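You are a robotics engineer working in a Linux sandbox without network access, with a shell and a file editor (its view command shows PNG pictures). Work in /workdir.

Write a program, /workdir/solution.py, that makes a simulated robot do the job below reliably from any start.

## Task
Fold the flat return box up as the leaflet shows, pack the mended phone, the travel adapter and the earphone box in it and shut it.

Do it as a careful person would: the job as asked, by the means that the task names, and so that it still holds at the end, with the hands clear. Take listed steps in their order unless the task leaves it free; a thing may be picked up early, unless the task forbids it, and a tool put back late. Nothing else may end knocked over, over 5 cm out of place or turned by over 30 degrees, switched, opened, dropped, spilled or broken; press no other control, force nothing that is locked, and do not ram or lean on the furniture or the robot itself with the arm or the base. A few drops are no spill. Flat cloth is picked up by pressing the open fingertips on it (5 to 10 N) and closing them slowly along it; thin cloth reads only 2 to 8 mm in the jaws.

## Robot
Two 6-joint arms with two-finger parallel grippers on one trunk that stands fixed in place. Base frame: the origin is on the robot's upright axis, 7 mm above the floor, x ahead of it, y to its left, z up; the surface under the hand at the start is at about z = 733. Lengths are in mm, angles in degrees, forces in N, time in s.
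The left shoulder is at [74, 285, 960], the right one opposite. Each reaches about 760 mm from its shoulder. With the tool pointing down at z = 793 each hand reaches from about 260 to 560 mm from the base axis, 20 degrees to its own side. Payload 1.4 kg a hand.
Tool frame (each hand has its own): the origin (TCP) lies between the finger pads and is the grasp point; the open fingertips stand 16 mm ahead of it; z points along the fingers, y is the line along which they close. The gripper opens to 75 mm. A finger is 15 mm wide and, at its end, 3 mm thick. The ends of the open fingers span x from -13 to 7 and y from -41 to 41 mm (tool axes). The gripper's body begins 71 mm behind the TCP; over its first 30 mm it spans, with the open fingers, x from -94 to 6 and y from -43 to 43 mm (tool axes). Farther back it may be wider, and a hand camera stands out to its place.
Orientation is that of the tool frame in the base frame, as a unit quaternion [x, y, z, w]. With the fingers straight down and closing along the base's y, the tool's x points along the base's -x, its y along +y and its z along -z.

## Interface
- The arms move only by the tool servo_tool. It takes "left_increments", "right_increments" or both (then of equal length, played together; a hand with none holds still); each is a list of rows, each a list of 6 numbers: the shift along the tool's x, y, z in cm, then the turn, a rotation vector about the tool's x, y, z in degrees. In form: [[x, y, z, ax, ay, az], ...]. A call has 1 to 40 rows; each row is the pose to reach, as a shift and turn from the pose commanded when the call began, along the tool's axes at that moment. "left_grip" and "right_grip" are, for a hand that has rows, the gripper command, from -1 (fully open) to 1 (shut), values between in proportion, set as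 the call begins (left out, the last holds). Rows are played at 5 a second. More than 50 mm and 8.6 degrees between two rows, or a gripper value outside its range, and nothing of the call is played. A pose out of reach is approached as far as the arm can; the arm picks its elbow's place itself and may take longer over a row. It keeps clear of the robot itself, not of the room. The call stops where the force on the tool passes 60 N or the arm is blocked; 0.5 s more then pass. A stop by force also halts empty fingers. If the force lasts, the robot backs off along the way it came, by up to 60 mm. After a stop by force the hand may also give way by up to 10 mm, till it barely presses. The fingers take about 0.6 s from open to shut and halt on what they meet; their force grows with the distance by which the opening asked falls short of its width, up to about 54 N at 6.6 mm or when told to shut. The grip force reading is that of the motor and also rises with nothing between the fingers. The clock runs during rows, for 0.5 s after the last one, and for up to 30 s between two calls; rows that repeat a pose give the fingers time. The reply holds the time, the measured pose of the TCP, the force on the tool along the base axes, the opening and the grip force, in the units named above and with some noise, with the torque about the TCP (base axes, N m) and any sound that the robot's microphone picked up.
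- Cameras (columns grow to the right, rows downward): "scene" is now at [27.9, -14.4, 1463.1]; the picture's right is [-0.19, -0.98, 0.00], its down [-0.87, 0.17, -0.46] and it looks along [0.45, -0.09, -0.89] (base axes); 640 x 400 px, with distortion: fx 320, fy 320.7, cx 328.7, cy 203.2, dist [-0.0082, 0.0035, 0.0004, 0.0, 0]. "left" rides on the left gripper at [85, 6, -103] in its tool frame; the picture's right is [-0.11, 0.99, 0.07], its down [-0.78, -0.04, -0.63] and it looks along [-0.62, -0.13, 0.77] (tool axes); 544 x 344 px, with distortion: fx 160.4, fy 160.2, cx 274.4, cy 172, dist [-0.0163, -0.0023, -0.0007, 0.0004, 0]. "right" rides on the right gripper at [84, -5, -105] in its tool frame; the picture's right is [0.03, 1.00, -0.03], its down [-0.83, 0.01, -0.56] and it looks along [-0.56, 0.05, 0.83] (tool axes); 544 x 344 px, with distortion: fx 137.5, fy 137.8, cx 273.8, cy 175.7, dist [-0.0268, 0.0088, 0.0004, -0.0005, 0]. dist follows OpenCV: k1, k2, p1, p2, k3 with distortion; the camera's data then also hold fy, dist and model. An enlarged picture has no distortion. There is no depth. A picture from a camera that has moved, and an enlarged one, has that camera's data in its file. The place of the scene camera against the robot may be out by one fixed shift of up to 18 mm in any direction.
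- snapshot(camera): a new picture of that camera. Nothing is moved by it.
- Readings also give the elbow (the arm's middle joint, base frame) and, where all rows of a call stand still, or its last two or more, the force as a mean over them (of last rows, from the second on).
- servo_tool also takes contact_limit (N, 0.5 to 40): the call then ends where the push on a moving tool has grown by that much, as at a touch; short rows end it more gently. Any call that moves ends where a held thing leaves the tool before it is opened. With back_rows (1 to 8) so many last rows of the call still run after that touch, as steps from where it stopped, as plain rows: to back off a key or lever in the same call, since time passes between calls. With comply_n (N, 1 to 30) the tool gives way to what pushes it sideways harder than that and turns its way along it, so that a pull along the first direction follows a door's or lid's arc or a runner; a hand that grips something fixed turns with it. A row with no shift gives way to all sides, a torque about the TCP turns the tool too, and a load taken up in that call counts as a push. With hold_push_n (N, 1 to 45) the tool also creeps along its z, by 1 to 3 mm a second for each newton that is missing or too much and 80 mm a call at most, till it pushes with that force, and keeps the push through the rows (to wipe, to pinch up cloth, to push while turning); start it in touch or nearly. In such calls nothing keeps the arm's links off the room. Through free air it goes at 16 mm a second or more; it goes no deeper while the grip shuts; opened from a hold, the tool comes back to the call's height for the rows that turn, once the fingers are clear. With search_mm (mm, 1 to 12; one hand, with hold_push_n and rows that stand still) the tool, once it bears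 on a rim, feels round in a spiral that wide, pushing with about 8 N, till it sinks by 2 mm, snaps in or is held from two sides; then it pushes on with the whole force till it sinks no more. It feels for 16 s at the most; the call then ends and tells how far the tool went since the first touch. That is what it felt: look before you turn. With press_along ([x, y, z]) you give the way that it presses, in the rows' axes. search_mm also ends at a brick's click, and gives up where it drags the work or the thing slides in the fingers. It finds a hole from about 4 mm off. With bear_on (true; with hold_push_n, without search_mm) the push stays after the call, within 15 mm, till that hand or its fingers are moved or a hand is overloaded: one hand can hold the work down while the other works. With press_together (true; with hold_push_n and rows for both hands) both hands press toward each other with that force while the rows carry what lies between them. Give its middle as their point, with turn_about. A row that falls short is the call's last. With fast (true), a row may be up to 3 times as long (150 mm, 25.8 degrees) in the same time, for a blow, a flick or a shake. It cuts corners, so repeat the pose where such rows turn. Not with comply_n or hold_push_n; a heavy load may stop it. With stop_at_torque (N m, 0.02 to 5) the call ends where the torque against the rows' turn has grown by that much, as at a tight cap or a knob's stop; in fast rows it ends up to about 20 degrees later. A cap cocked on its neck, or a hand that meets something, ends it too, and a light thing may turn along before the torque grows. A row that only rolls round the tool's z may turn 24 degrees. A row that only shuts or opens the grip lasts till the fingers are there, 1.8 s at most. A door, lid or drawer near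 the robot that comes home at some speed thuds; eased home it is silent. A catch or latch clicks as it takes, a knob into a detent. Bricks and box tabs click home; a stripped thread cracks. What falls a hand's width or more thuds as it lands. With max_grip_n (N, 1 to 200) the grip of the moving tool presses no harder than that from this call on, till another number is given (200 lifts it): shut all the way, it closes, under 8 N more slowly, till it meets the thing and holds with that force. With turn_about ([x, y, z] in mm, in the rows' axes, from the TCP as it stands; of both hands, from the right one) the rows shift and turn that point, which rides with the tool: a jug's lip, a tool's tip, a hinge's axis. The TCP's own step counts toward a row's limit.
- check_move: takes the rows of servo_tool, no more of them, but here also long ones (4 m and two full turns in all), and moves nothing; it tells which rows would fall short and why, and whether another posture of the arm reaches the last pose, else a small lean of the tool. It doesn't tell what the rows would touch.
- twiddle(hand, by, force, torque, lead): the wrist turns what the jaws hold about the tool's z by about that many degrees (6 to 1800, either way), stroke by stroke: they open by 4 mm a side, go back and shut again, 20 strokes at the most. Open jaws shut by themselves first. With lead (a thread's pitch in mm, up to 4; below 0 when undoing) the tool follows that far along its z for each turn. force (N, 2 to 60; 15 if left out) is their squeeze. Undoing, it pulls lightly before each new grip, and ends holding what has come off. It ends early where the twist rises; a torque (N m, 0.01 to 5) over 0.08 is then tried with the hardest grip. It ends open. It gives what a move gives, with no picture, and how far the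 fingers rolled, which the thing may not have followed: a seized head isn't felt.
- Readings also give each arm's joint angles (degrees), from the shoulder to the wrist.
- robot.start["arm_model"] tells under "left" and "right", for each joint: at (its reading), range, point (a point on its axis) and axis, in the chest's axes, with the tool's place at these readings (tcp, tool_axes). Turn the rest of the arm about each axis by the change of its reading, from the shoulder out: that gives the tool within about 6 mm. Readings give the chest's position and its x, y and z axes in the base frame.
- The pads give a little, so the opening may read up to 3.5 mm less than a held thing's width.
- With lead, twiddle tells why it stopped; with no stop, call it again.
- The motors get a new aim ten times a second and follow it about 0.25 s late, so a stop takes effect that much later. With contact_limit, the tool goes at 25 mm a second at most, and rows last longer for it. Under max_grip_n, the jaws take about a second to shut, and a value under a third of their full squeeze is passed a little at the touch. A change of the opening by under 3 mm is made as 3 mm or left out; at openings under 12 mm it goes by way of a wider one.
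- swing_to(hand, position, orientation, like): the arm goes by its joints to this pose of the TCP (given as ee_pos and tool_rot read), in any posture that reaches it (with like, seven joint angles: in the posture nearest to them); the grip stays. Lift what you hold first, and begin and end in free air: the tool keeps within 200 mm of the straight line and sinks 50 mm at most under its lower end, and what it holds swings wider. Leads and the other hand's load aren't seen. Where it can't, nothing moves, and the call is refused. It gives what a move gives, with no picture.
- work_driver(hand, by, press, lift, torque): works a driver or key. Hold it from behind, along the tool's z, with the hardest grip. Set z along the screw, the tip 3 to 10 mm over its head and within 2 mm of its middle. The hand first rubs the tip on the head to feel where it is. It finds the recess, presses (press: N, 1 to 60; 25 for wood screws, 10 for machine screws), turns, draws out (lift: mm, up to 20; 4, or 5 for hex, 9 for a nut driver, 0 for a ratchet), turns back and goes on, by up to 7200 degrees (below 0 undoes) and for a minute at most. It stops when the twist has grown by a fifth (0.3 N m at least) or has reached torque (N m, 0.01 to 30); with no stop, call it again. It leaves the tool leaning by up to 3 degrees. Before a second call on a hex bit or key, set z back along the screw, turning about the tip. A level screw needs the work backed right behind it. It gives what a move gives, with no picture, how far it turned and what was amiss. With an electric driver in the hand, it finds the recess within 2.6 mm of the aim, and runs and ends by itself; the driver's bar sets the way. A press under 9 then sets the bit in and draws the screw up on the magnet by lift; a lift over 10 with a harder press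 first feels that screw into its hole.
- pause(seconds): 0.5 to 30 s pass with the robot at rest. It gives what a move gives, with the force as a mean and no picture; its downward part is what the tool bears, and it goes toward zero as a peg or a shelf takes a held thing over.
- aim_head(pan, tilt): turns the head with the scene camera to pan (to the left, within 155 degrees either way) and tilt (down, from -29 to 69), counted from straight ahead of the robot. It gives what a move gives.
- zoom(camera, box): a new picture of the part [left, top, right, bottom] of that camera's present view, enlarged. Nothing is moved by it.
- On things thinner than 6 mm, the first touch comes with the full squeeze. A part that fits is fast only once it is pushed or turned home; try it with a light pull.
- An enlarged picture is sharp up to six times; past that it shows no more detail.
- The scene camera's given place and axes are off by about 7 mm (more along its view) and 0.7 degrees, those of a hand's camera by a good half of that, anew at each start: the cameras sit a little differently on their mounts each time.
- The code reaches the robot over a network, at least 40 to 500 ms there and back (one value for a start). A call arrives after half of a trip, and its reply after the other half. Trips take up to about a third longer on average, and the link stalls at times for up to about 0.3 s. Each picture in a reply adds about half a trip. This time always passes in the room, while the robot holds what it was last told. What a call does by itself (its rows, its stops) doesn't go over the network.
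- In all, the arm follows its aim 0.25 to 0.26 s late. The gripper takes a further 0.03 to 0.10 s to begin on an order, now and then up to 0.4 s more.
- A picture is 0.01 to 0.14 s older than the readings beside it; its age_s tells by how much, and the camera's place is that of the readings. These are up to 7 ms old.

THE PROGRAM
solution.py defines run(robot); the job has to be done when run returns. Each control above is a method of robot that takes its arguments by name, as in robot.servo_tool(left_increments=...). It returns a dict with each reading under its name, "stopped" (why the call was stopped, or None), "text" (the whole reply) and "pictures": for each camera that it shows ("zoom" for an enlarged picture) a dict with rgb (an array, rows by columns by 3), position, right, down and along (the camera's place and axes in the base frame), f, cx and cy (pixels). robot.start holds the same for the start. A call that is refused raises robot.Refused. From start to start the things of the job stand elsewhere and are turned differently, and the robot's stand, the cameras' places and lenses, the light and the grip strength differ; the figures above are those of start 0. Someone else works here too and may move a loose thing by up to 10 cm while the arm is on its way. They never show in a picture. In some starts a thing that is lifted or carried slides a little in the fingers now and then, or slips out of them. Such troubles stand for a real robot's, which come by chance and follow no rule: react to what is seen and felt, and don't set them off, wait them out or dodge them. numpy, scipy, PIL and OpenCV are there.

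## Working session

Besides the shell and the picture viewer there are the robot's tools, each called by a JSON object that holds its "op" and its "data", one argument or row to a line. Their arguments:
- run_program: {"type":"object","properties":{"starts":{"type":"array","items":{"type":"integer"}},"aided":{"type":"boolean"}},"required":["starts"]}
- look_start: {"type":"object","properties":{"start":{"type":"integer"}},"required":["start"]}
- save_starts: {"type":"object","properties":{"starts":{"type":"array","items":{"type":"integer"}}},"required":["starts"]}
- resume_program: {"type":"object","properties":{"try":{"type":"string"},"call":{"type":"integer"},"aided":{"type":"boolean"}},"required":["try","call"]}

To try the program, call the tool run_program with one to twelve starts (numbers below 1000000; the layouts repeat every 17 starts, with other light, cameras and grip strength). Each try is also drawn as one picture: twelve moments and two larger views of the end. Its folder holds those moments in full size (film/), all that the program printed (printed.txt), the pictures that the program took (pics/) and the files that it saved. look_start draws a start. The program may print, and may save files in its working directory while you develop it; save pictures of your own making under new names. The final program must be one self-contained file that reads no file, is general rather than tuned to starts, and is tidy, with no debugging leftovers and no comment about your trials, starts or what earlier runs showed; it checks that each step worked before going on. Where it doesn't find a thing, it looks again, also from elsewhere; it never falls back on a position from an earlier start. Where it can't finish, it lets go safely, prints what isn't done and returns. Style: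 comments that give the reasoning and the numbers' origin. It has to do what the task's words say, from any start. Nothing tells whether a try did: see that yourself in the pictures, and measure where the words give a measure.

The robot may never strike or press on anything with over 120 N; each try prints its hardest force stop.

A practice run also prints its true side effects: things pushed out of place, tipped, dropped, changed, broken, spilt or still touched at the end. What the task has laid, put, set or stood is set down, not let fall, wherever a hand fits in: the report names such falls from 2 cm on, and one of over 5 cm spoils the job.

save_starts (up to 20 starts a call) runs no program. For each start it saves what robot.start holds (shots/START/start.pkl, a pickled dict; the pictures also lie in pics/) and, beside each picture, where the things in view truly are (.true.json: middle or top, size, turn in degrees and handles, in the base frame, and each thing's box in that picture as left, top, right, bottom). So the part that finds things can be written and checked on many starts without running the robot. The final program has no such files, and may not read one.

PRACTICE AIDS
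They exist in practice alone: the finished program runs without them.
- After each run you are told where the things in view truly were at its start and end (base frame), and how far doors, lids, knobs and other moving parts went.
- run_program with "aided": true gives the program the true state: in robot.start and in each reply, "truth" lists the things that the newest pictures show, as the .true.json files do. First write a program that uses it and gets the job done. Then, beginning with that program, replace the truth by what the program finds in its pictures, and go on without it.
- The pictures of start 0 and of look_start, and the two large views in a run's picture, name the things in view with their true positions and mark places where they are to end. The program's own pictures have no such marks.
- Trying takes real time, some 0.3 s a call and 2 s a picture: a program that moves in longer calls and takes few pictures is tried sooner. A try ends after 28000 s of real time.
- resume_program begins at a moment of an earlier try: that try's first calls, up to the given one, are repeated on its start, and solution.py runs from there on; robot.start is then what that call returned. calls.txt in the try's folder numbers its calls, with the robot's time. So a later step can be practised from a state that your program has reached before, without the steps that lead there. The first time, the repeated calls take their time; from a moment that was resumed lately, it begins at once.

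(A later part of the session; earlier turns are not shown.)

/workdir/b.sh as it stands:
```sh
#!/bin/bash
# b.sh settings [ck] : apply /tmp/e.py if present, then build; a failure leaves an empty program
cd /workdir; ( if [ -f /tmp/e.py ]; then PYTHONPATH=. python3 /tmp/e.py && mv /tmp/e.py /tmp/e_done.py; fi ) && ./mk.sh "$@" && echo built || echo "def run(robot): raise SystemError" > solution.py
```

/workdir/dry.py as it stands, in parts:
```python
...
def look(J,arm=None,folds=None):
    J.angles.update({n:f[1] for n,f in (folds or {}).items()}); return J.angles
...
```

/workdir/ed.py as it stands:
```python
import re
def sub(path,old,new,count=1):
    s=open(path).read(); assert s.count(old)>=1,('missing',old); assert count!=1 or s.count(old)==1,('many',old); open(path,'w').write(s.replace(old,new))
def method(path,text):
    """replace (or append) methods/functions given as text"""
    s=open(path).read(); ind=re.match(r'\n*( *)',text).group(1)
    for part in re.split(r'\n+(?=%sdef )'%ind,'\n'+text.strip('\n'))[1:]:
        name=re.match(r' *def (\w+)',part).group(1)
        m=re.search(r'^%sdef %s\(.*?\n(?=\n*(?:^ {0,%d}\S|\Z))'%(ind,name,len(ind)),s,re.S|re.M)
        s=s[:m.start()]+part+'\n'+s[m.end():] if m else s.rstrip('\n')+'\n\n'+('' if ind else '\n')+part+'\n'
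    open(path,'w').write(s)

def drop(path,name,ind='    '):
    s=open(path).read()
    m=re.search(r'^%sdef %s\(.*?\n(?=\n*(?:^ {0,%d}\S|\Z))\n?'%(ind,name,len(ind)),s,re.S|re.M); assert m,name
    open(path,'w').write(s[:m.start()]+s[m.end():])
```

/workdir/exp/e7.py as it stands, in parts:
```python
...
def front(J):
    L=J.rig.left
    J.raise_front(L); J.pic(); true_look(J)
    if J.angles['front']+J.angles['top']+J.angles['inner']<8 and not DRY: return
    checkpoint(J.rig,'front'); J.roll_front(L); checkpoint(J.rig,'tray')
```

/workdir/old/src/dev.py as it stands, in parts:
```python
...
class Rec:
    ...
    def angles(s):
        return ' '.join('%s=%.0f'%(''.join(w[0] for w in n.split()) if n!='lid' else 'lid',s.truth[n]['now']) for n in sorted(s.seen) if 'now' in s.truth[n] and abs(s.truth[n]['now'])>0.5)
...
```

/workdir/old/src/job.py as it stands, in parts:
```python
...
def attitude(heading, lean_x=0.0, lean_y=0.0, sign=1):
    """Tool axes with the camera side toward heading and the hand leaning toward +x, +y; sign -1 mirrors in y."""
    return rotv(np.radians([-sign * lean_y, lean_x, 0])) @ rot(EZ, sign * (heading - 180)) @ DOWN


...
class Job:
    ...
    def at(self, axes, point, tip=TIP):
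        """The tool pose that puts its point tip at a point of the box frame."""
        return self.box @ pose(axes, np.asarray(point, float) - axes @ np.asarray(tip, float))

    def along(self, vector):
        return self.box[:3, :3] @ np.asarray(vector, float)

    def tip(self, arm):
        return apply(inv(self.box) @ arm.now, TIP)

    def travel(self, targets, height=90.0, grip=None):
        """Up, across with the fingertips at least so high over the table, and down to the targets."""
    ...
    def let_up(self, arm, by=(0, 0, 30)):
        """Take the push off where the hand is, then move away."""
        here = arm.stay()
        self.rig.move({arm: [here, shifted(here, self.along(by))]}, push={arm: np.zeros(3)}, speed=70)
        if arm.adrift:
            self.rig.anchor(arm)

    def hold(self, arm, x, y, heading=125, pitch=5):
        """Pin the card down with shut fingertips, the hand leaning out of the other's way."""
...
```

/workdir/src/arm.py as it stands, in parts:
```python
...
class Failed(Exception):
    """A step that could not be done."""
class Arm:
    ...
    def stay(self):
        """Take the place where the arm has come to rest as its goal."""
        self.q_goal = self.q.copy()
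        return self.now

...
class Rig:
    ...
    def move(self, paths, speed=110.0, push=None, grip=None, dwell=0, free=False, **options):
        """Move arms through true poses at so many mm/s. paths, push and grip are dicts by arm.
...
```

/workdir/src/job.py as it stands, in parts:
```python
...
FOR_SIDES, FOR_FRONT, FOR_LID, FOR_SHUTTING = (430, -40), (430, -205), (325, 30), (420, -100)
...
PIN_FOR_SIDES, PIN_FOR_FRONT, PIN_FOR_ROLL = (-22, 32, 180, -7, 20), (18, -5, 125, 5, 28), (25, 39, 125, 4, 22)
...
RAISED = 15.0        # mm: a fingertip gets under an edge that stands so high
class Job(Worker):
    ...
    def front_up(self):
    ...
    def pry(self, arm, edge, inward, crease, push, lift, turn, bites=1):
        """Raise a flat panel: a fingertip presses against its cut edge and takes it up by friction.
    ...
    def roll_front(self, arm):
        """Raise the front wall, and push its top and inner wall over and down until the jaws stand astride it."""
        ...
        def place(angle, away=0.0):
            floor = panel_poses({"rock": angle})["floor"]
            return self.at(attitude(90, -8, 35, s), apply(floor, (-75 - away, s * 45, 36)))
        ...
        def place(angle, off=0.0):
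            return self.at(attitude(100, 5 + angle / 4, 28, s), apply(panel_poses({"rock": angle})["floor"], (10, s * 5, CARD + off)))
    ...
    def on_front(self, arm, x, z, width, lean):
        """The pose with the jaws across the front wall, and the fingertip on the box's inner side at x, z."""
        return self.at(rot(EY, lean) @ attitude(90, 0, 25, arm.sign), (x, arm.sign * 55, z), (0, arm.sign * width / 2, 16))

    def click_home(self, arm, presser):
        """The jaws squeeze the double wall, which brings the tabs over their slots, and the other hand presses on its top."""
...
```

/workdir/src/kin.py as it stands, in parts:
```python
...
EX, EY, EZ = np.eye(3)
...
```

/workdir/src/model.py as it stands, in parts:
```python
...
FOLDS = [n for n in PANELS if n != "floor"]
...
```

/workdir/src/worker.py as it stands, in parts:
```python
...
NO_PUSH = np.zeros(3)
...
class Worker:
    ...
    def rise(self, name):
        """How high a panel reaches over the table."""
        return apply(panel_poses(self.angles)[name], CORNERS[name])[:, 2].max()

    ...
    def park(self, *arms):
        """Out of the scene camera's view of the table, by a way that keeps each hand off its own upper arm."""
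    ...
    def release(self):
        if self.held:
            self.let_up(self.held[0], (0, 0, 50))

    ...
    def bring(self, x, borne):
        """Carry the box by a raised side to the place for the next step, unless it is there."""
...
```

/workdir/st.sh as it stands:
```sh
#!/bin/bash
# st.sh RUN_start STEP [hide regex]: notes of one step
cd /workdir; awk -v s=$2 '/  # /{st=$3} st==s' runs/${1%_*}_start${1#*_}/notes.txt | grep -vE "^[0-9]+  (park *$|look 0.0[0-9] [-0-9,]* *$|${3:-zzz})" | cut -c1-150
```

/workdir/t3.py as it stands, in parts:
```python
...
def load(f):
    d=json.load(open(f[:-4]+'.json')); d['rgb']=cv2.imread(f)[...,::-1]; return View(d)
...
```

```bash
cd /workdir && grep -l "click" runs/*/notes.txt | tr '\n' ' '; for r in 068_21 069_21; do ./st.sh $r 7 "open|bear|bitten|lift" | tail -22; done; python3 - <<'E'
import pickle
L=pickle.load(open('runs/085_start34/log.pkl','rb'))
for n,k,r,i in L:
    if 180<=i<=201 and 'left_width' in r: print(i,k.get('max_grip_n'),k.get('left_grip'),r['left_width'],r['left_grip_force'],r['left_moment'])
E
```

```text
runs/030_start4/notes.txt runs/068_start21/notes.txt runs/085_start34/notes.txt 220  let go l -145,53,103 F 1,-1,0 w14 front=19 top=-0 inner=0 BOX 4,-1,-1 
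222  look 0.01 1,0,0 front 14/19 top 8/-0
224  front up l -91,52,77 F -2,0,-2 front=73 top=6 inner=4 lfe=87 
225  roll l -95,52,77 F 0,0,-1 w30 front=82 
226  roll l -95,52,77 F -3,3,2 w64 front=90 top=8 lfe=90 
227  roll l -86,52,75 F -7,1,1 w63 top=19 inner=12 
228  roll l -71,53,63 F -5,1,2 w64 top=52 lfe=93 rfe=92 
229  roll l -58,54,50 F -2,1,4 w64 top=76 
230  roll l -47,56,35 F -1,-1,3 w58 top=92 ls=90 
231  roll l -50,56,25 F -3,0,5 w45 top=98 inner=26 lfe=90 
232  roll l -55,56,16 F -3,0,5 w33 inner=48 
233  roll l -58,55,14 F -5,1,5 w24 inner=60 rfe=90 
234  roll l -61,55,15 F -5,0,6 w21 top=91 inner=70 
239  above r -68,-50,68 F 1,1,-1 top=74 inner=106 
241  press r -68,-52,52 F -1,-1,14 top=81 inner=100 heard: click, click
242  press r -68,-53,51 F -1,-1,24 top=84 inner=96 
243  press r -72,-56,44 F 0,-1,30 top=90 inner=90 
244  press r -72,-56,43 F 0,0,41 
245  pressed r -69,-56,72 F 0,0,-1 
249  off l -69,55,113 F 0,1,-1 w40 
251 LOOK! 0.01 0,0,0 ls 90/90 lfe 85/90 rs 89/89 rfe 85/90 front 92/89 top 74/90 inner 100/89
252  end 
180 None 0.1466666666666666 32.1 3.2 [0.04, -0.16, 0.02]
181 None 0.4933333333333333 22.1 20.6 [0.07, -0.44, -0.13]
182 30 1.0 21.4 29.2 [0.18, -0.62, -0.2]
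183 18 1.0 18.9 14.5 [-0.05, -0.14, -0.15]
184 None None 18.7 14.3 [-0.08, -0.3, -0.13]
185 None None 18.7 13.7 [-0.04, -0.24, -0.12]
186 None None 18.7 13.8 [-0.02, -0.24, -0.1]
187 None None 18.7 14.0 [-0.07, -0.17, -0.13]
188 None None 18.7 13.8 [-0.03, -0.21, -0.13]
189 None None 18.7 14.1 [-0.01, -0.18, -0.07]
190 200 0.4933333333333333 19.6 4.7 [0.03, -0.06, -0.02]
191 None None 19.6 4.3 [-0.01, -0.04, -0.03]
192 40 1.0 17.0 32.3 [0.28, -0.62, 0.17]
193 18 1.0 16.7 14.4 [0.01, 0.02, -0.07]
194 None None 16.7 14.1 [0.02, -0.02, -0.08]
195 None None 16.7 13.8 [-0.02, -0.05, -0.08]
196 None None 16.5 14.2 [0.01, -0.06, -0.04]
197 None None 16.3 16.2 [0.02, -0.09, 0.0]
198 200 0.4933333333333333 18.4 5.5 [0.0, 0.05, -0.02]
199 None None 18.4 4.3 [-0.01, 0.02, -0.04]
200 50 1.0 14.1 52.0 [0.22, -0.74, 0.27]
201 18 1.0 13.8 14.4 [-0.03, 0.01, -0.09]
```

```bash
cd /workdir && cat > /tmp/e.py <<'E'
from ed import *
method('src/job.py','''    def roll_front(self, arm):
        """Raise the front wall, and push its top and inner wall over and down until the jaws stand astride it.

        Sticky pads don't slide on the card, so the fingertip stays 40 mm from the last crease all the way. Pushed
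        nearer to that crease, the inner wall would jam where its tabs have to ride over the floor.
        """
        rig = self.rig
        # Rows: x and z of the inner fingertip, opening, lean, and for the roll the N inward and downward.
        if self.angles["inner"] < 25:
            self.travel({arm: self.on_front(arm, -190, 6, 0, -5)}, height=self.rise("inner") + 25, grip=0)
            path = [(-172, 4, 0, -10), (-155, 30, 0, -16), (-128, 60, 0, -20), (-100, 82, 0, -20)]
            over = [(-85, 94, 30, -20, 2, 0), (-72, 100, 64, -20, 2, 0), (-50, 95, 64, -18, 4, 2), (-32, 79, 64, -16, 3, 4.5),
                    (-26, 56, 62, -10, 1, 5.5), (-27, 45, 50, -7, 1, 5.5)]
        else:          # folded before and sprung half way back: the outer finger raises it
            self.travel({arm: self.on_front(arm, -44, 45, 72, -14)}, height=110, grip=72)
            path = [(-30, 52, 72, -16), (-12, 64, 72, -24)]
            over = [(-28, 58, 50, -24, 6, 0), (-28, 45, 47, -14, 5, 3)]
        rig.move({arm: [self.on_front(arm, *p) for p in path]}, push={arm: self.along((3, 0, 0))}, speed=60)
        self.say("front up", arm)  # DEV
        self.angles.update(front=52, top=56, inner=50)          # where it springs back to
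        for *place, inward, down in over + [(-31, 35, 44, -5, 2, 5.5), (-42, 22, 33, -3, 3, 5), (-50, 16, 24, -2, 3, 3)]:
            rig.move({arm: self.on_front(arm, *place)}, push={arm: self.along((inward, 0, -down))}, grip={arm: place[2]}, speed=45)
            self.say("roll", arm)  # DEV
''')
method('src/job.py','''    def click_home(self, arm, presser):
        """The jaws squeeze the double wall, which brings the tabs over their slots, and the other hand presses on its top."""
        rig, axes = self.rig, attitude(180, 0, 22, presser.sign)
        for turn in range(3):
            # Leaning outward, the inner finger lifts the tabs over the floor; leaning inward, it presses them to the front.
            for lean in (-3, 5, -2, 5):
                rig.move({arm: self.on_front(arm, -63, 15, 9, lean)}, push={arm: self.along((2, 0, -2))}, grip={arm: 0}, dwell=2, max_grip_n=200)
                self.say("squeeze", arm)  # DEV
            rig.move({arm: self.on_front(arm, -63, 15, 9, 1)}, push={arm: -3 * EZ}, dwell=1)
            self.say("held", arm)  # DEV
            if not turn:
                self.release()
                self.travel({presser: self.at(axes, (-64, presser.sign * 50, 68))}, height=80)
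            rig.move({presser: self.at(axes, (-64, presser.sign * 50, 52))}, speed=35)
            # Sticky pads hold the inner wall up, so the jaws ease off as the push grows.
            for force, squeeze in ((14, 200), (24, 30), (36, 15)):
                rig.move({presser: presser.goal, arm: arm.goal}, push={presser: -force * EZ}, grip={arm: 0}, dwell=1, max_grip_n=squeeze)
                self.say("press", presser)  # DEV
            rig.move({arm: arm.stay()}, push={arm: NO_PUSH}, grip={arm: 16}, dwell=4, max_grip_n=200)
            self.say("loose", arm)  # DEV
            if "click" in rig.heard:
                break
            rig.move({presser: presser.goal}, push={presser: -8 * EZ}, dwell=1)
        self.let_up(presser, (0, 0, 25))
        self.say("pressed", presser)  # DEV
''')
E
./b.sh "LAST=7;TRIES=1" runs/084_start34/ck_07_142.txt
```

```text
built
```

{"op": "resume_program", "data": {
  "try": "084_start34",
  "call": 142,
  "aided": true
}}

```text
start 34: the program ran to its end; ended at 520 s after 61 calls; force stops 0; side effects: none; picture: runs/086_start34/film.png
truly, at the start (base frame, mm): flat return box middle [382.0, 5.0, 735.0], turned -134.0 degrees; mended phone middle [324.0, 227.0, 742.0], turned 143.0 degrees; flat return box inside top [383.0, 4.0, 736.0], turned -134.0 degrees; travel adapter middle [528.0, -341.0, 745.0], turned 60.0 degrees; earphone box middle [386.0, -300.0, 743.0], turned -143.0 degrees; flat return box right front ear middle [232.0, -11.0, 735.0], turned to -0.0 degrees (shut 90.0, open 0.0); flat return box front wall middle [313.0, 72.0, 735.0], turned to -0.0 degrees (shut 90.0, open 0.0); flat return box wall top middle [293.0, 91.0, 735.0], turned to -0.0 degrees (shut 90.0,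 open 0.0); flat return box inner wall middle [273.0, 110.0, 735.0], turned to -0.0 degrees (shut 90.0, open 0.0); flat return box right side middle [302.0, -79.0, 735.0], turned to 0.0 degrees (shut 90.0, open 0.0); flat return box left front ear middle [393.0, 156.0, 735.0], turned to -0.0 degrees (shut 90.0, open 0.0); flat return box right back ear middle [371.0, -145.0, 735.0], turned to 0.0 degrees (shut 90.0, open 0.0); flat return box back wall middle [452.0, -62.0, 735.0], turned to -0.0 degrees (shut 90.0, open 0.0); flat return box left side middle [463.0, 88.0, 735.0], turned to 0.0 degrees (shut 90.0, open 0.0); flat return box right lid wing middle [446.0, -203.0, 735.0], turned to 0.0 degrees (shut 90.0, open 0.0); flat return box left back ear middle [532.0, 22.0, 735.0], turned to 0.0 degrees (shut 90.0, open 0.0)
truly, at the end (base frame, mm): flat return box middle [434.0, 7.0, 735.0], turned -87.0 degrees; mended phone middle [322.0, 227.0, 742.0], turned 141.0 degrees; flat return box inside top [435.0, 7.0, 736.0], turned -87.0 degrees; travel adapter middle [528.0, -341.0, 745.0], turned 60.0 degrees; earphone box middle [386.0, -300.0, 743.0], turned -143.0 degrees; blue charging lead middle [325.0, 347.0, 736.0]; green charging lead middle [322.0, 496.0, 736.0]; narrow green plug middle [410.0, 443.0, 737.0], turned -97.0 degrees; narrow blue plug middle [422.0, 335.0, 737.0], turned -84.0 degrees; wide blue plug middle [438.0, 354.0, 738.0], turned -93.0 degrees; wide green plug middle [440.0, 508.0, 738.0], turned -96.0 degrees; charger switch middle [545.0, 575.0, 796.0], slid to 0.0 (shut 0.0, open 14.0); flat return box right front ear middle [368.0, -58.0, 760.0], turned to 89.6 degrees (shut 90.0, open 0.0); flat return box left side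 middle [430.0, 99.0, 760.0], turned to 89.7 degrees (shut 90.0, open 0.0); flat return box left front ear middle [363.0, 66.0, 760.0], turned to 89.6 degrees (shut 90.0, open 0.0); flat return box right side middle [438.0, -84.0, 760.0], turned to 89.7 degrees (shut 90.0, open 0.0)
truly, parts that move: flat return box right front ear turns from 90 (shut) to 0 (open) degrees: -0 at the start, -0 to 92.2 on the way, 89.6 at the end; flat return box front wall turns from 90 (shut) to 0 (open) degrees: -0 at the start, -0 to 90.6 on the way, 89.4 at the end; flat return box wall top turns from 90 (shut) to 0 (open) degrees: -0 at the start, -0.1 to 98.5 on the way, 91.3 at the end; flat return box inner wall turns from 90 (shut) to 0 (open) degrees: -0 at the start, -0 to 111.1 on the way, 87.9 at the end; flat return box right side turns from 90 (shut) to 0 (open) degrees: 0 at the start, 0 to 90.1 on the way, 89.7 at the end; flat return box left front ear turns from 90 (shut) to 0 (open) degrees: -0 at the start, -0 to 92.2 on the way, 89.6 at the end; flat return box right back ear turns from 90 (shut) to 0 (open) degrees: 0 at the start, 0 to 88.3 on the way, 88.3 at the end; flat return box back wall turns from 90 (shut) to 0 (open) degrees: -0 at the start, -0.1 to -0 on the way, -0.1 at the end
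```

```bash
cd /workdir && ./st.sh 086_34 7 "open|bear|bitten|lift"
```

```text
142  # 7 front_up 428,-1,3
146  hold r 10,3,-6 F 3,-6,31 
163  let go l -162,57,94 F 2,-2,1 w14 front=15 top=-0 inner=0 
165  look 0.01 0,-1,0 front 11/15 top 9/-0
169  hold r 18,-43,-6 F 0,-4,30 
172  front up l -92,54,85 F -2,0,-2 front=74 top=7 inner=6 ls=90 
173  roll l -97,55,88 F -1,0,-1 w30 front=81 
174  roll l -100,54,89 F 0,0,-2 w64 front=89 lfe=90 
175  roll l -79,56,84 F -4,0,1 w64 top=19 inner=13 rfe=90 
176  roll l -62,56,68 F -3,0,3 w64 top=48 
177  roll l -54,56,47 F -2,0,3 w61 top=80 inner=11 
178  roll l -50,55,38 F -1,0,3 w50 top=95 
179  roll l -51,55,33 F -3,1,6 w44 top=98 inner=17 
180  roll l -54,54,29 F -6,2,11 w34 inner=34 
182  roll l -58,54,27 F -6,3,12 w24 inner=50 
183  squeeze l -63,53,27 F -3,2,10 w17 top=95 inner=65 
184  squeeze l -62,54,27 F -12,4,12 w18 top=88 inner=72 lfe=92 rs=90 rfe=92 
185  squeeze l -64,54,29 F -3,2,11 w14 top=79 inner=88 lfe=90 rfe=90 
186  squeeze l -63,54,28 F -11,4,12 w14 top=75 inner=93 lfe=92 rfe=92 
187  held l -67,54,28 F 0,2,11 w8 top=69 inner=111 lfe=90 rfe=90 
192  press r -67,-53,50 F 0,0,16 
193  press r -68,-54,47 F -1,-1,27 
194  press r -71,-56,40 F 0,2,34 top=87 inner=94 heard: click, click
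195  loose l -68,55,24 F 2,0,-1 w16 top=91 inner=88 
196  pressed r -69,-57,63 F 0,0,-1 
199  off l -68,57,114 F 0,-1,-1 w70 
202 LOOK! 0.01 -1,0,0 ls 90/90 lfe 88/90 rs 89/90 rfe 88/90 front 92/89 top 78/91 inner 91/88
203  end 
```

```bash
cd /workdir && cat > /tmp/e.py <<'E'
from ed import *
sub('src/job.py','[(-31, 35, 44, -5, 2, 5.5), (-42, 22, 33, -3, 3, 5), (-50, 16, 24, -2, 3, 3)]','[(-32, 34, 43, -5, 2, 6), (-44, 22, 31, -3, 2, 7), (-48, 16, 26, -2, 2, 20)]')
method('src/job.py','''    def click_home(self, arm, presser):
        """The jaws squeeze the double wall, which brings the tabs over their slots, and the other hand presses on its top."""
        rig, axes = self.rig, attitude(180, 0, 22, presser.sign)
        for turn in range(3):
            # Leaning outward, the inner finger lifts the tabs over the floor. The closed wall is 9.7 mm thick.
            for _ in range(5):
                rig.move({arm: [self.on_front(arm, -63, 18, 9, lean) for lean in (3, 3, -5, -5, -5, 1, 1)]},
                         push={arm: self.along((1, 0, -2))}, grip={arm: 0}, dwell=1, max_grip_n=200)
                self.say("squeeze", arm)  # DEV
                if arm.width < 9.7:
                    break
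            if not turn:
                self.release()
                self.travel({presser: self.at(axes, (-64, presser.sign * 50, 68))}, height=80)
                rig.move({presser: self.at(axes, (-64, presser.sign * 50, 52))}, speed=35)
            # Sticky pads hold the inner wall up, so the jaws ease off as the push grows.
            for force, squeeze in ((16, 200), (28, 15), (36, 15)):
                rig.move({presser: presser.goal, arm: arm.goal}, push={presser: -force * EZ}, grip={arm: 0}, dwell=1, max_grip_n=squeeze)
                self.say("press", presser)  # DEV
            rig.move({arm: arm.stay()}, push={arm: NO_PUSH}, grip={arm: 16}, dwell=4, max_grip_n=200)
            self.say("loose", arm)  # DEV
            if "click" in rig.heard:
                break
            rig.move({presser: presser.goal}, push={presser: -8 * EZ}, dwell=1)
        self.let_up(presser, (0, 0, 25))
        self.say("pressed", presser)  # DEV
''')
E
./b.sh "LAST=7;TRIES=1" runs/084_start37/ck_07_142.txt
```

```text
built
```

{"op": "resume_program", "data": {
  "try": "084_start37",
  "call": 142,
  "aided": true
}}

```text
start 37: the program ran to its end; ended at 573 s after 66 calls; force stops 0; side effects: none; picture: runs/087_start37/film.png
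truly, at the start (base frame, mm): flat return box middle [366.0, -27.0, 745.0], turned -77.0 degrees; mended phone middle [499.0, 194.0, 753.0], turned 14.0 degrees; flat return box inside top [368.0, -26.0, 747.0], turned -77.0 degrees; travel adapter middle [326.0, -303.0, 755.0], turned 145.0 degrees; earphone box middle [449.0, -251.0, 754.0], turned -85.0 degrees; flat return box left side middle [340.0, 87.0, 745.0], turned to 0.0 degrees (shut 90.0, open 0.0); flat return box right front ear middle [297.0, -162.0, 745.0], turned to -0.0 degrees (shut 90.0, open 0.0); flat return box right side middle [392.0, -140.0, 745.0], turned to 0.0 degrees (shut 90.0, open 0.0); flat return box left front ear middle [245.0, 65.0, 745.0], turned to -0.0 degrees (shut 90.0, open 0.0); flat return box left back ear middle [434.0, 108.0, 745.0], turned to 0.0 degrees (shut 90.0, open 0.0); flat return box front wall middle [272.0, -48.0, 745.0], turned to -0.0 degrees (shut 90.0, open 0.0); flat return box right back ear middle [485.0, -119.0, 745.0], turned to 0.0 degrees (shut 90.0, open 0.0); flat return box wall top middle [245.0, -54.0, 745.0], turned to -0.0 degrees (shut 90.0, open 0.0); flat return box back wall middle [460.0, -5.0, 745.0], turned to -0.0 degrees (shut 90.0, open 0.0); flat return box inner wall middle [218.0, -60.0, 745.0], turned to -0.0 degrees (shut 90.0, open 0.0); flat return box left lid wing middle [528.0, 118.0, 745.0], turned to 0.0 degrees (shut 90.0, open 0.0)
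truly, at the end (base frame, mm): flat return box middle [455.0, 9.0, 745.0], turned -90.0 degrees; mended phone middle [499.0, 186.0, 753.0], turned 19.0 degrees; flat return box inside top [457.0, 9.0, 747.0], turned -90.0 degrees; travel adapter middle [326.0, -303.0, 755.0], turned 145.0 degrees; earphone box middle [449.0, -251.0, 754.0], turned -85.0 degrees; blue charging lead middle [352.0, 411.0, 746.0]; green charging lead middle [324.0, 507.0, 748.0]; narrow green plug middle [396.0, 512.0, 747.0], turned -29.0 degrees; narrow blue plug middle [452.0, 366.0, 747.0], turned -90.0 degrees; wide blue plug middle [461.0, 454.0, 748.0], turned -98.0 degrees; wide green plug middle [440.0, 517.0, 749.0], turned -87.0 degrees; flat return box right front ear middle [386.0, -52.0, 769.0], turned to 89.6 degrees (shut 90.0, open 0.0); flat return box left front ear middle [387.0, 71.0, 769.0], turned to 89.6 degrees (shut 90.0, open 0.0); flat return box right side middle [455.0, -82.0, 770.0], turned to 91.4 degrees (shut 90.0, open 0.0); charger switch middle [547.0, 587.0, 806.0], slid to 0.0 (shut 0.0, open 14.0); flat return box left side middle [455.0, 100.0, 770.0], turned to 90.7 degrees (shut 90.0, open 0.0)
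truly, parts that move: flat return box left side turns from 90 (shut) to 0 (open) degrees: 0 at the start, 0 to 160.3 on the way, 90.7 at the end; flat return box right front ear turns from 90 (shut) to 0 (open) degrees: -0 at the start, -77 to 152.8 on the way, 89.6 at the end; flat return box right side turns from 90 (shut) to 0 (open) degrees: 0 at the start, 0 to 160.5 on the way, 91.4 at the end; flat return box left front ear turns from 90 (shut) to 0 (open) degrees: -0 at the start, -76.3 to 151.2 on the way, 89.6 at the end; flat return box left back ear turns from 90 (shut) to 0 (open) degrees: 0 at the start, -76.3 to 146.1 on the way, 85.3 at the end; flat return box front wall turns from 90 (shut) to 0 (open) degrees: -0 at the start, -0 to 90.6 on the way, 89.4 at the end; flat return box right back ear turns from 90 (shut) to 0 (open) degrees: 0 at the start, -77 to 147.9 on the way, 86.3 at the end; flat return box wall top turns from 90 (shut) to 0 (open) degrees: -0 at the start, -0 to 98.8 on the way, 91.3 at the end
```

```bash
cd /workdir && ./st.sh 087_37 7 "open|bear|bitten|lift"
```

```text
142  # 7 front_up 429,-11,0
147  pinch r 1,-91,29 F 0,1,3 w2 
148  brought r -1,-93,29 F 0,0,0 w2 BOX -4,-2,0 
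151  park BOX -4,-2,0 
152  look 0.01 1,0,0 ls 93/91 rs 92/92
155  hold r 15,4,1 F -1,-6,29 
172  let go l -146,60,97 F 1,0,0 w14 front=18 top=2 inner=0 BOX 8,-5,-2 
174 LOOK! 0.01 -1,0,1 front 10/18 top 18/2
178  hold r 24,-44,0 F 0,-6,30 
181  front up l -92,56,85 F -3,1,-2 front=72 top=8 inner=5 
182  roll l -98,56,86 F -1,0,-2 w30 front=79 
183  roll l -101,56,88 F 0,-1,-2 w64 front=87 
184  roll l -79,58,83 F -5,0,1 w64 front=91 top=18 inner=13 
185  roll l -62,57,65 F -3,0,2 w64 top=49 
186  roll l -55,57,46 F -3,0,4 w61 top=82 inner=11 
187  roll l -51,56,37 F -3,1,4 w50 top=97 
188  roll l -50,56,36 F -3,1,9 w43 
189  roll l -55,56,33 F -5,2,14 w31 inner=28 
191  roll l -60,60,6 F -2,-1,16 w26 inner=60 
192  squeeze l -69,61,9 F -3,0,-1 w9 top=72 inner=108 BOX 0,6,1 
197  press r -65,-53,51 F -2,0,19 BOX 2,6,0 
198  press r -68,-56,45 F 0,0,29 BOX 2,6,0 
199  press r -69,-57,44 F 0,-2,37 BOX 2,6,0 
200  loose l -66,63,8 F -2,0,0 w16 top=91 inner=88 BOX 2,6,0 heard: click, click
201  pressed r -68,-58,64 F 0,0,-1 BOX 2,5,0 
204  off l -66,65,114 F 0,0,-1 w70 BOX 2,5,0 
206  park BOX 2,5,0 
207 LOOK! 0.01 0,0,0 ls 90/91 lfe 84/90 rs 92/91 rfe 85/90 front 72/89 top 6/91 inner 11/88
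207 AGAIN front_up it did not hold
207 GAVE UP 7 rolling the front wall over
208  end 
```

```bash
cd /workdir && python3 - <<'E'
import pickle
for f,a,b in (('086_start34',187,195),('087_start37',192,200)):
  L=pickle.load(open(f'runs/{f}/log.pkl','rb'))
  for n,k,r,i in L:
    if a<=i<=b and 'left_width' in r: print(i,k.get('max_grip_n'),k.get('left_grip'),r['left_width'],r['left_grip_force'],r['left_moment'],r['left_force'])
E
grep -n "def fit_box" -A48 src/eyes.py; grep -n "def misfit" -A14 src/eyes.py
```

```text
187 None None 8.5 49.2 [0.07, 0.14, -0.09] [-0.2, 1.8, 11.4]
188 None None 8.5 49.3 [0.0, 0.05, -0.05] [-1.8, 1.5, 11.2]
189 None None 8.3 49.0 [-0.1, 0.04, -0.07] [-1.9, 1.3, 7.9]
190 None None 8.3 49.2 [0.02, 0.05, 0.01] [-0.8, 1.2, 7.9]
191 None None 8.3 49.4 [-0.02, 0.04, 0.0] [-1.3, 0.5, 7.7]
192 200 1.0 8.3 49.0 [0.09, 0.13, 0.01] [-0.3, 0.1, 4.7]
193 30 1.0 8.7 33.4 [0.09, 0.24, -0.13] [-1.1, 1.6, 9.1]
194 15 1.0 9.4 15.9 [-0.13, 0.13, -0.02] [-0.9, 0.6, 5.0]
195 200 0.5733333333333333 16.3 0.0 [-0.01, -0.03, 0.01] [1.7, 0.3, -1.2]
192 200 1.0 8.6 36.5 [-0.13, -0.23, 0.28] [-3.1, -0.1, -0.7]
193 None None 8.6 36.9 [0.06, -0.07, 0.06] [-1.4, 1.1, -0.1]
194 None None 8.6 37.2 [0.08, -0.06, 0.03] [-1.9, 1.0, -0.3]
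195 None None 8.6 36.7 [0.04, -0.06, 0.02] [-2.2, 1.2, 0.6]
196 None None 8.6 36.8 [0.11, -0.04, 0.05] [-0.4, 0.5, -0.9]
197 200 1.0 8.6 36.9 [0.0, 0.05, 0.04] [-0.3, 0.6, -1.9]
198 15 1.0 8.6 37.0 [0.02, 0.12, 0.06] [-0.3, 0.6, -3.0]
199 15 1.0 8.6 36.3 [0.02, 0.21, 0.09] [-0.8, 0.5, -2.2]
200 200 0.5733333333333333 15.6 0.0 [0.01, -0.03, 0.02] [-2.1, 0.2, 0.2]
207:def fit_box(sights, box, angles, ranges, shift, turn):
208-    """The box's place, and the folds named in ranges, that explain the pictures best; first the fit's score."""
209-    names = list(ranges)
210-
211-    def state(p):
212-        return flat_pose(p[0], p[1], box[2, 3], p[2]), {**angles, **dict(zip(names, p[3:]))}
213-    guess = [box[0, 3], box[1, 3], yaw_of(box)]
214-    bounds = [(g - d, g + d) for g, d in zip(guess, (shift, shift, turn))] + list(ranges.values())
215-    p, best = search(lambda p: sum(s.box_score(*state(p), names) for s in sights), guess + [angles[n] for n in names], bounds)
216-    return (best, *state(p))
217-
218-
219-BLANK_EDGES = np.vstack(list(CUT_EDGES.values()))
220-
221-
222-def blank_edges(view, camera, reach):
223-    """Where the flat blank's edges show within so many pixels of their predicted places."""
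224-    points, normals = BLANK_EDGES[:, :3].copy(), BLANK_EDGES[:, 3:]
225-    # An edge turned away shows its upper rim; of one that faces the camera, the upper third still looks like card.
226-    points[:, 2] = np.where(((camera[:3, 3] - points) * normals).sum(1) > 0, 1.9, CARD)
227-    pixels = view.project(points, camera)
228-    along = view.project(points + np.cross(EZ, normals), camera) - pixels
229-    out = np.c_[along[:, 1], -along[:, 0]] / (np.linalg.norm(along, axis=1)[:, None] + 1e-9)
230-    out *= np.sign(((view.project(points + normals, camera) - pixels) * out).sum(1))[:, None]
231-    steps = np.arange(-reach - 3, reach + 3.01, 0.5)
232-    profile = sample(view.rgb, pixels[:, None] + steps[None, :, None] * out[:, None])
233-    warmth = profile[..., 0] - profile[..., 2]
234-    drop, steps = warmth[:, :-4] - warmth[:, 4:], steps[2:-2]
235-    rows, window = np.arange(len(points)), np.arange(-4, 5)
236-    peak = 4 + (drop * np.exp(-0.5 * (steps / reach) ** 2))[:, 4:-4].argmax(1)
237-    weights = np.clip(drop[rows[:, None], peak[:, None] + window] - 0.2 * drop[rows, peak][:, None], 0, None)
238-    found = pixels + (steps[peak] + 0.5 * (weights @ window) / (weights.sum(1) + 1e-9))[:, None] * out
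239-    bluer_outside = profile[rows, peak + 7, 2] > 1.05 * profile[rows, peak - 3, 2]
240-    good = view.inside(found, 4) & view.inside(pixels) & (drop[rows, peak] > 12) & bluer_outside
241-    return points[good], found[good], out[good]
242-
243-
244-def aim_at_blank(view, camera):
245-    """Turn a roughly known camera (box frame) so that the flat blank's outline falls on the card's."""
246-    warmth = cv2.GaussianBlur(view.rgb[..., 0] - view.rgb[..., 2], (0, 0), 2.5)
247-    probes = np.stack([BLANK_EDGES[::2, :3] + side * BLANK_EDGES[::2, 3:] for side in (-8, 8)])
248-
249-    def contrast(candidate):
250-        pixels = view.project(probes, candidate)
251-        within, without = sample(warmth, pixels)
252-        return ((within - without) * view.inside(pixels).all(0)).sum()
253-    return max((camera @ twist(np.array([0, 0, 0, a, b, roll])) for roll in range(-6, 7, 3)
254-                for a in np.arange(-14, 14.1, 1.4) for b in np.arange(-11.2, 11.3, 1.4)), key=contrast)
255-
167:    def misfit(self, box, angles):
168-        """The share of the outline that has table just inside it or card just outside."""
169-        mask = self.box_mask(box, angles)
170-        inner = cv2.erode(mask, disc(3)) - cv2.erode(mask, disc(6))
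171-        outer = cv2.dilate(mask, disc(6)) - cv2.dilate(mask, disc(3))
172-        wrong = masked_sum(self.table, inner) + masked_sum(self.card, outer)
173-        return (wrong + 20) / (wrong + masked_sum(self.card, inner) + 20)
174-
175-    def find_item(self, item, z, where):
176-        """The best match (score up to 2, pose) for an item that lies at height z on the cells `where` of the plan."""
177-        length, width, height = item.size
178-        own = self.colour[item.colour]
179-        foreign = np.maximum((1 - self.table) * (1 - self.card), own)
180-        maps = [self.from_above(m, z + height / 2) for m in (1 - foreign, own)]
181-        if item.colour != "blue":          # the phone's white keys lie within its blue frame
```

```bash
cd /workdir && cat > /tmp/e.py <<'E'
from ed import *
method('src/job.py','''    def front_up(self):
        arm, holder = self.rig.arms
        walls = {name: (50, self.angles[name], 95) for name in FOLDS if "side" in name}
        if "click" not in self.rig.heard:
            self.bring(*FOR_FRONT)
            if self.rise("inner") < RAISED:
                self.hold(holder, *PIN_FOR_FRONT)
                self.pry(arm, (-176, 54), (1, 0), "front", 11, 3, (86, 0, 20), bites=2)
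                self.look(arm, {"front": (0, 15, 50), "top": (0, 15, 50)})
                if self.rise("inner") < RAISED:
                    return False
            self.hold(holder, *PIN_FOR_ROLL)
            try:
                self.roll_front(arm)
                self.click_home(arm, holder)
            finally:          # unlatched, the wall springs open and would wedge itself in the jaws
                self.rig.move({arm: arm.stay()}, push={arm: NO_PUSH}, grip={arm: 70}, dwell=4, max_grip_n=200)
            self.let_up(arm, (0, 0, 115 - self.tip(arm)[2]))
            self.say("off", arm)  # DEV
        self.park(arm, holder)
        self.look(None, {**walls, "front": (40, 90, 95), "top": (50, 90, 95), "inner": (40, 90, 100)})
        if self.angles["front"] < 62:          # it springs back to 52 degrees
            self.rig.heard = ""
            return False
        self.angles.update({"front": 90, "top": 90, "inner": 90, "left front ear": 90, "right front ear": 90})
        # Tabs that only stand on the floor look the same as those in their slots, but they haven't clicked.
        return "click" in self.rig.heard
''')
method('src/job.py','''    def click_home(self, arm, presser):
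        """The jaws squeeze the double wall, which brings the tabs over their slots, and the other hand presses on its top."""
        rig, axes = self.rig, attitude(180, 0, 22, presser.sign)
        for turn, force in enumerate((34, 38, 42)):
            # Leaning outward, the inner finger lifts the tabs over the floor. The closed wall is 9.7 mm thick.
            for _ in range(5):
                rig.move({arm: [self.on_front(arm, -63, 16, 9, lean) for lean in (3, 3, -5, -5, -5, 1 + turn, 1 + turn)]},
                         push={arm: self.along((1, 0, -2))}, grip={arm: 0}, dwell=1, max_grip_n=200)
                self.say("squeeze", arm)  # DEV
                if arm.width < 9.7:
                    break
            if not turn:
                self.release()
                x = self.tip(arm)[0] + 4          # the box has followed the jaws; the pressing finger gives way to the front
                self.travel({presser: self.at(axes, (x, presser.sign * 50, 68))}, height=80)
                rig.move({presser: self.at(axes, (x, presser.sign * 50, 52))}, speed=35)
            rig.move({presser: presser.goal}, push={presser: -force * EZ}, dwell=1)
            self.say("press", presser)  # DEV
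            # Sticky pads hold the inner wall up until they open.
            rig.move({arm: arm.stay()}, push={arm: NO_PUSH}, grip={arm: 16}, dwell=4)
            self.say("loose", arm)  # DEV
            if "click" in rig.heard:
                break
            rig.move({presser: presser.goal}, push={presser: -8 * EZ}, dwell=1)
        self.let_up(presser, (0, 0, 25))
        self.say("pressed", presser)  # DEV
''')
E
./b.sh "TRIES=3"; grep -n "STOP" runs/085_start34/notes.txt | cut -c1-300; ./st.sh 085_34 7 | tail -12
```

```text
built
45:206 STOP stopped in row 5 (right hand): the force on the tool passed its limit at 62 N (the readings are from after the stop); the commanded pose is now the measured one []
260  held l -62,56,20 F 2,-1,2 w50 top=36 inner=86 BOX 15,0,-1 
262  press r -65,-54,47 F 0,0,13 BOX 15,0,-1 
263  press r -68,-56,43 F -1,1,26 BOX 15,0,0 
264  press r -70,-57,38 F -1,0,39 BOX 15,0,0 
265  loose l -61,56,20 F 2,1,-2 w50 top=33 inner=89 BOX 15,0,0 
266  pressed r -71,-57,63 F 0,0,-1 BOX 15,0,0 
268  off l -62,58,113 F 0,1,-1 w70 front=52 top=44 inner=52 BOX 15,0,0 
270  park BOX 15,0,0 
271 LOOK! 0.01 -1,0,0 ls 91/90 lfe 84/88 rs 90/90 rfe 92/88 front 53/52 top 52/44 inner 64/52
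271 AGAIN front_up it did not hold
271 GAVE UP 7 rolling the front wall over
272  end 
```

```bash
cd /workdir && cat > /tmp/e.py <<'E'
from ed import *
sub('src/job.py','''                if arm.width < 9.7:
                    break
''','''                if arm.width < 9.7:
                    break
            if arm.width > 11:
                raise Failed("the front wall does not close")
''')
E
./b.sh "TRIES=3"
```

```text
built
```

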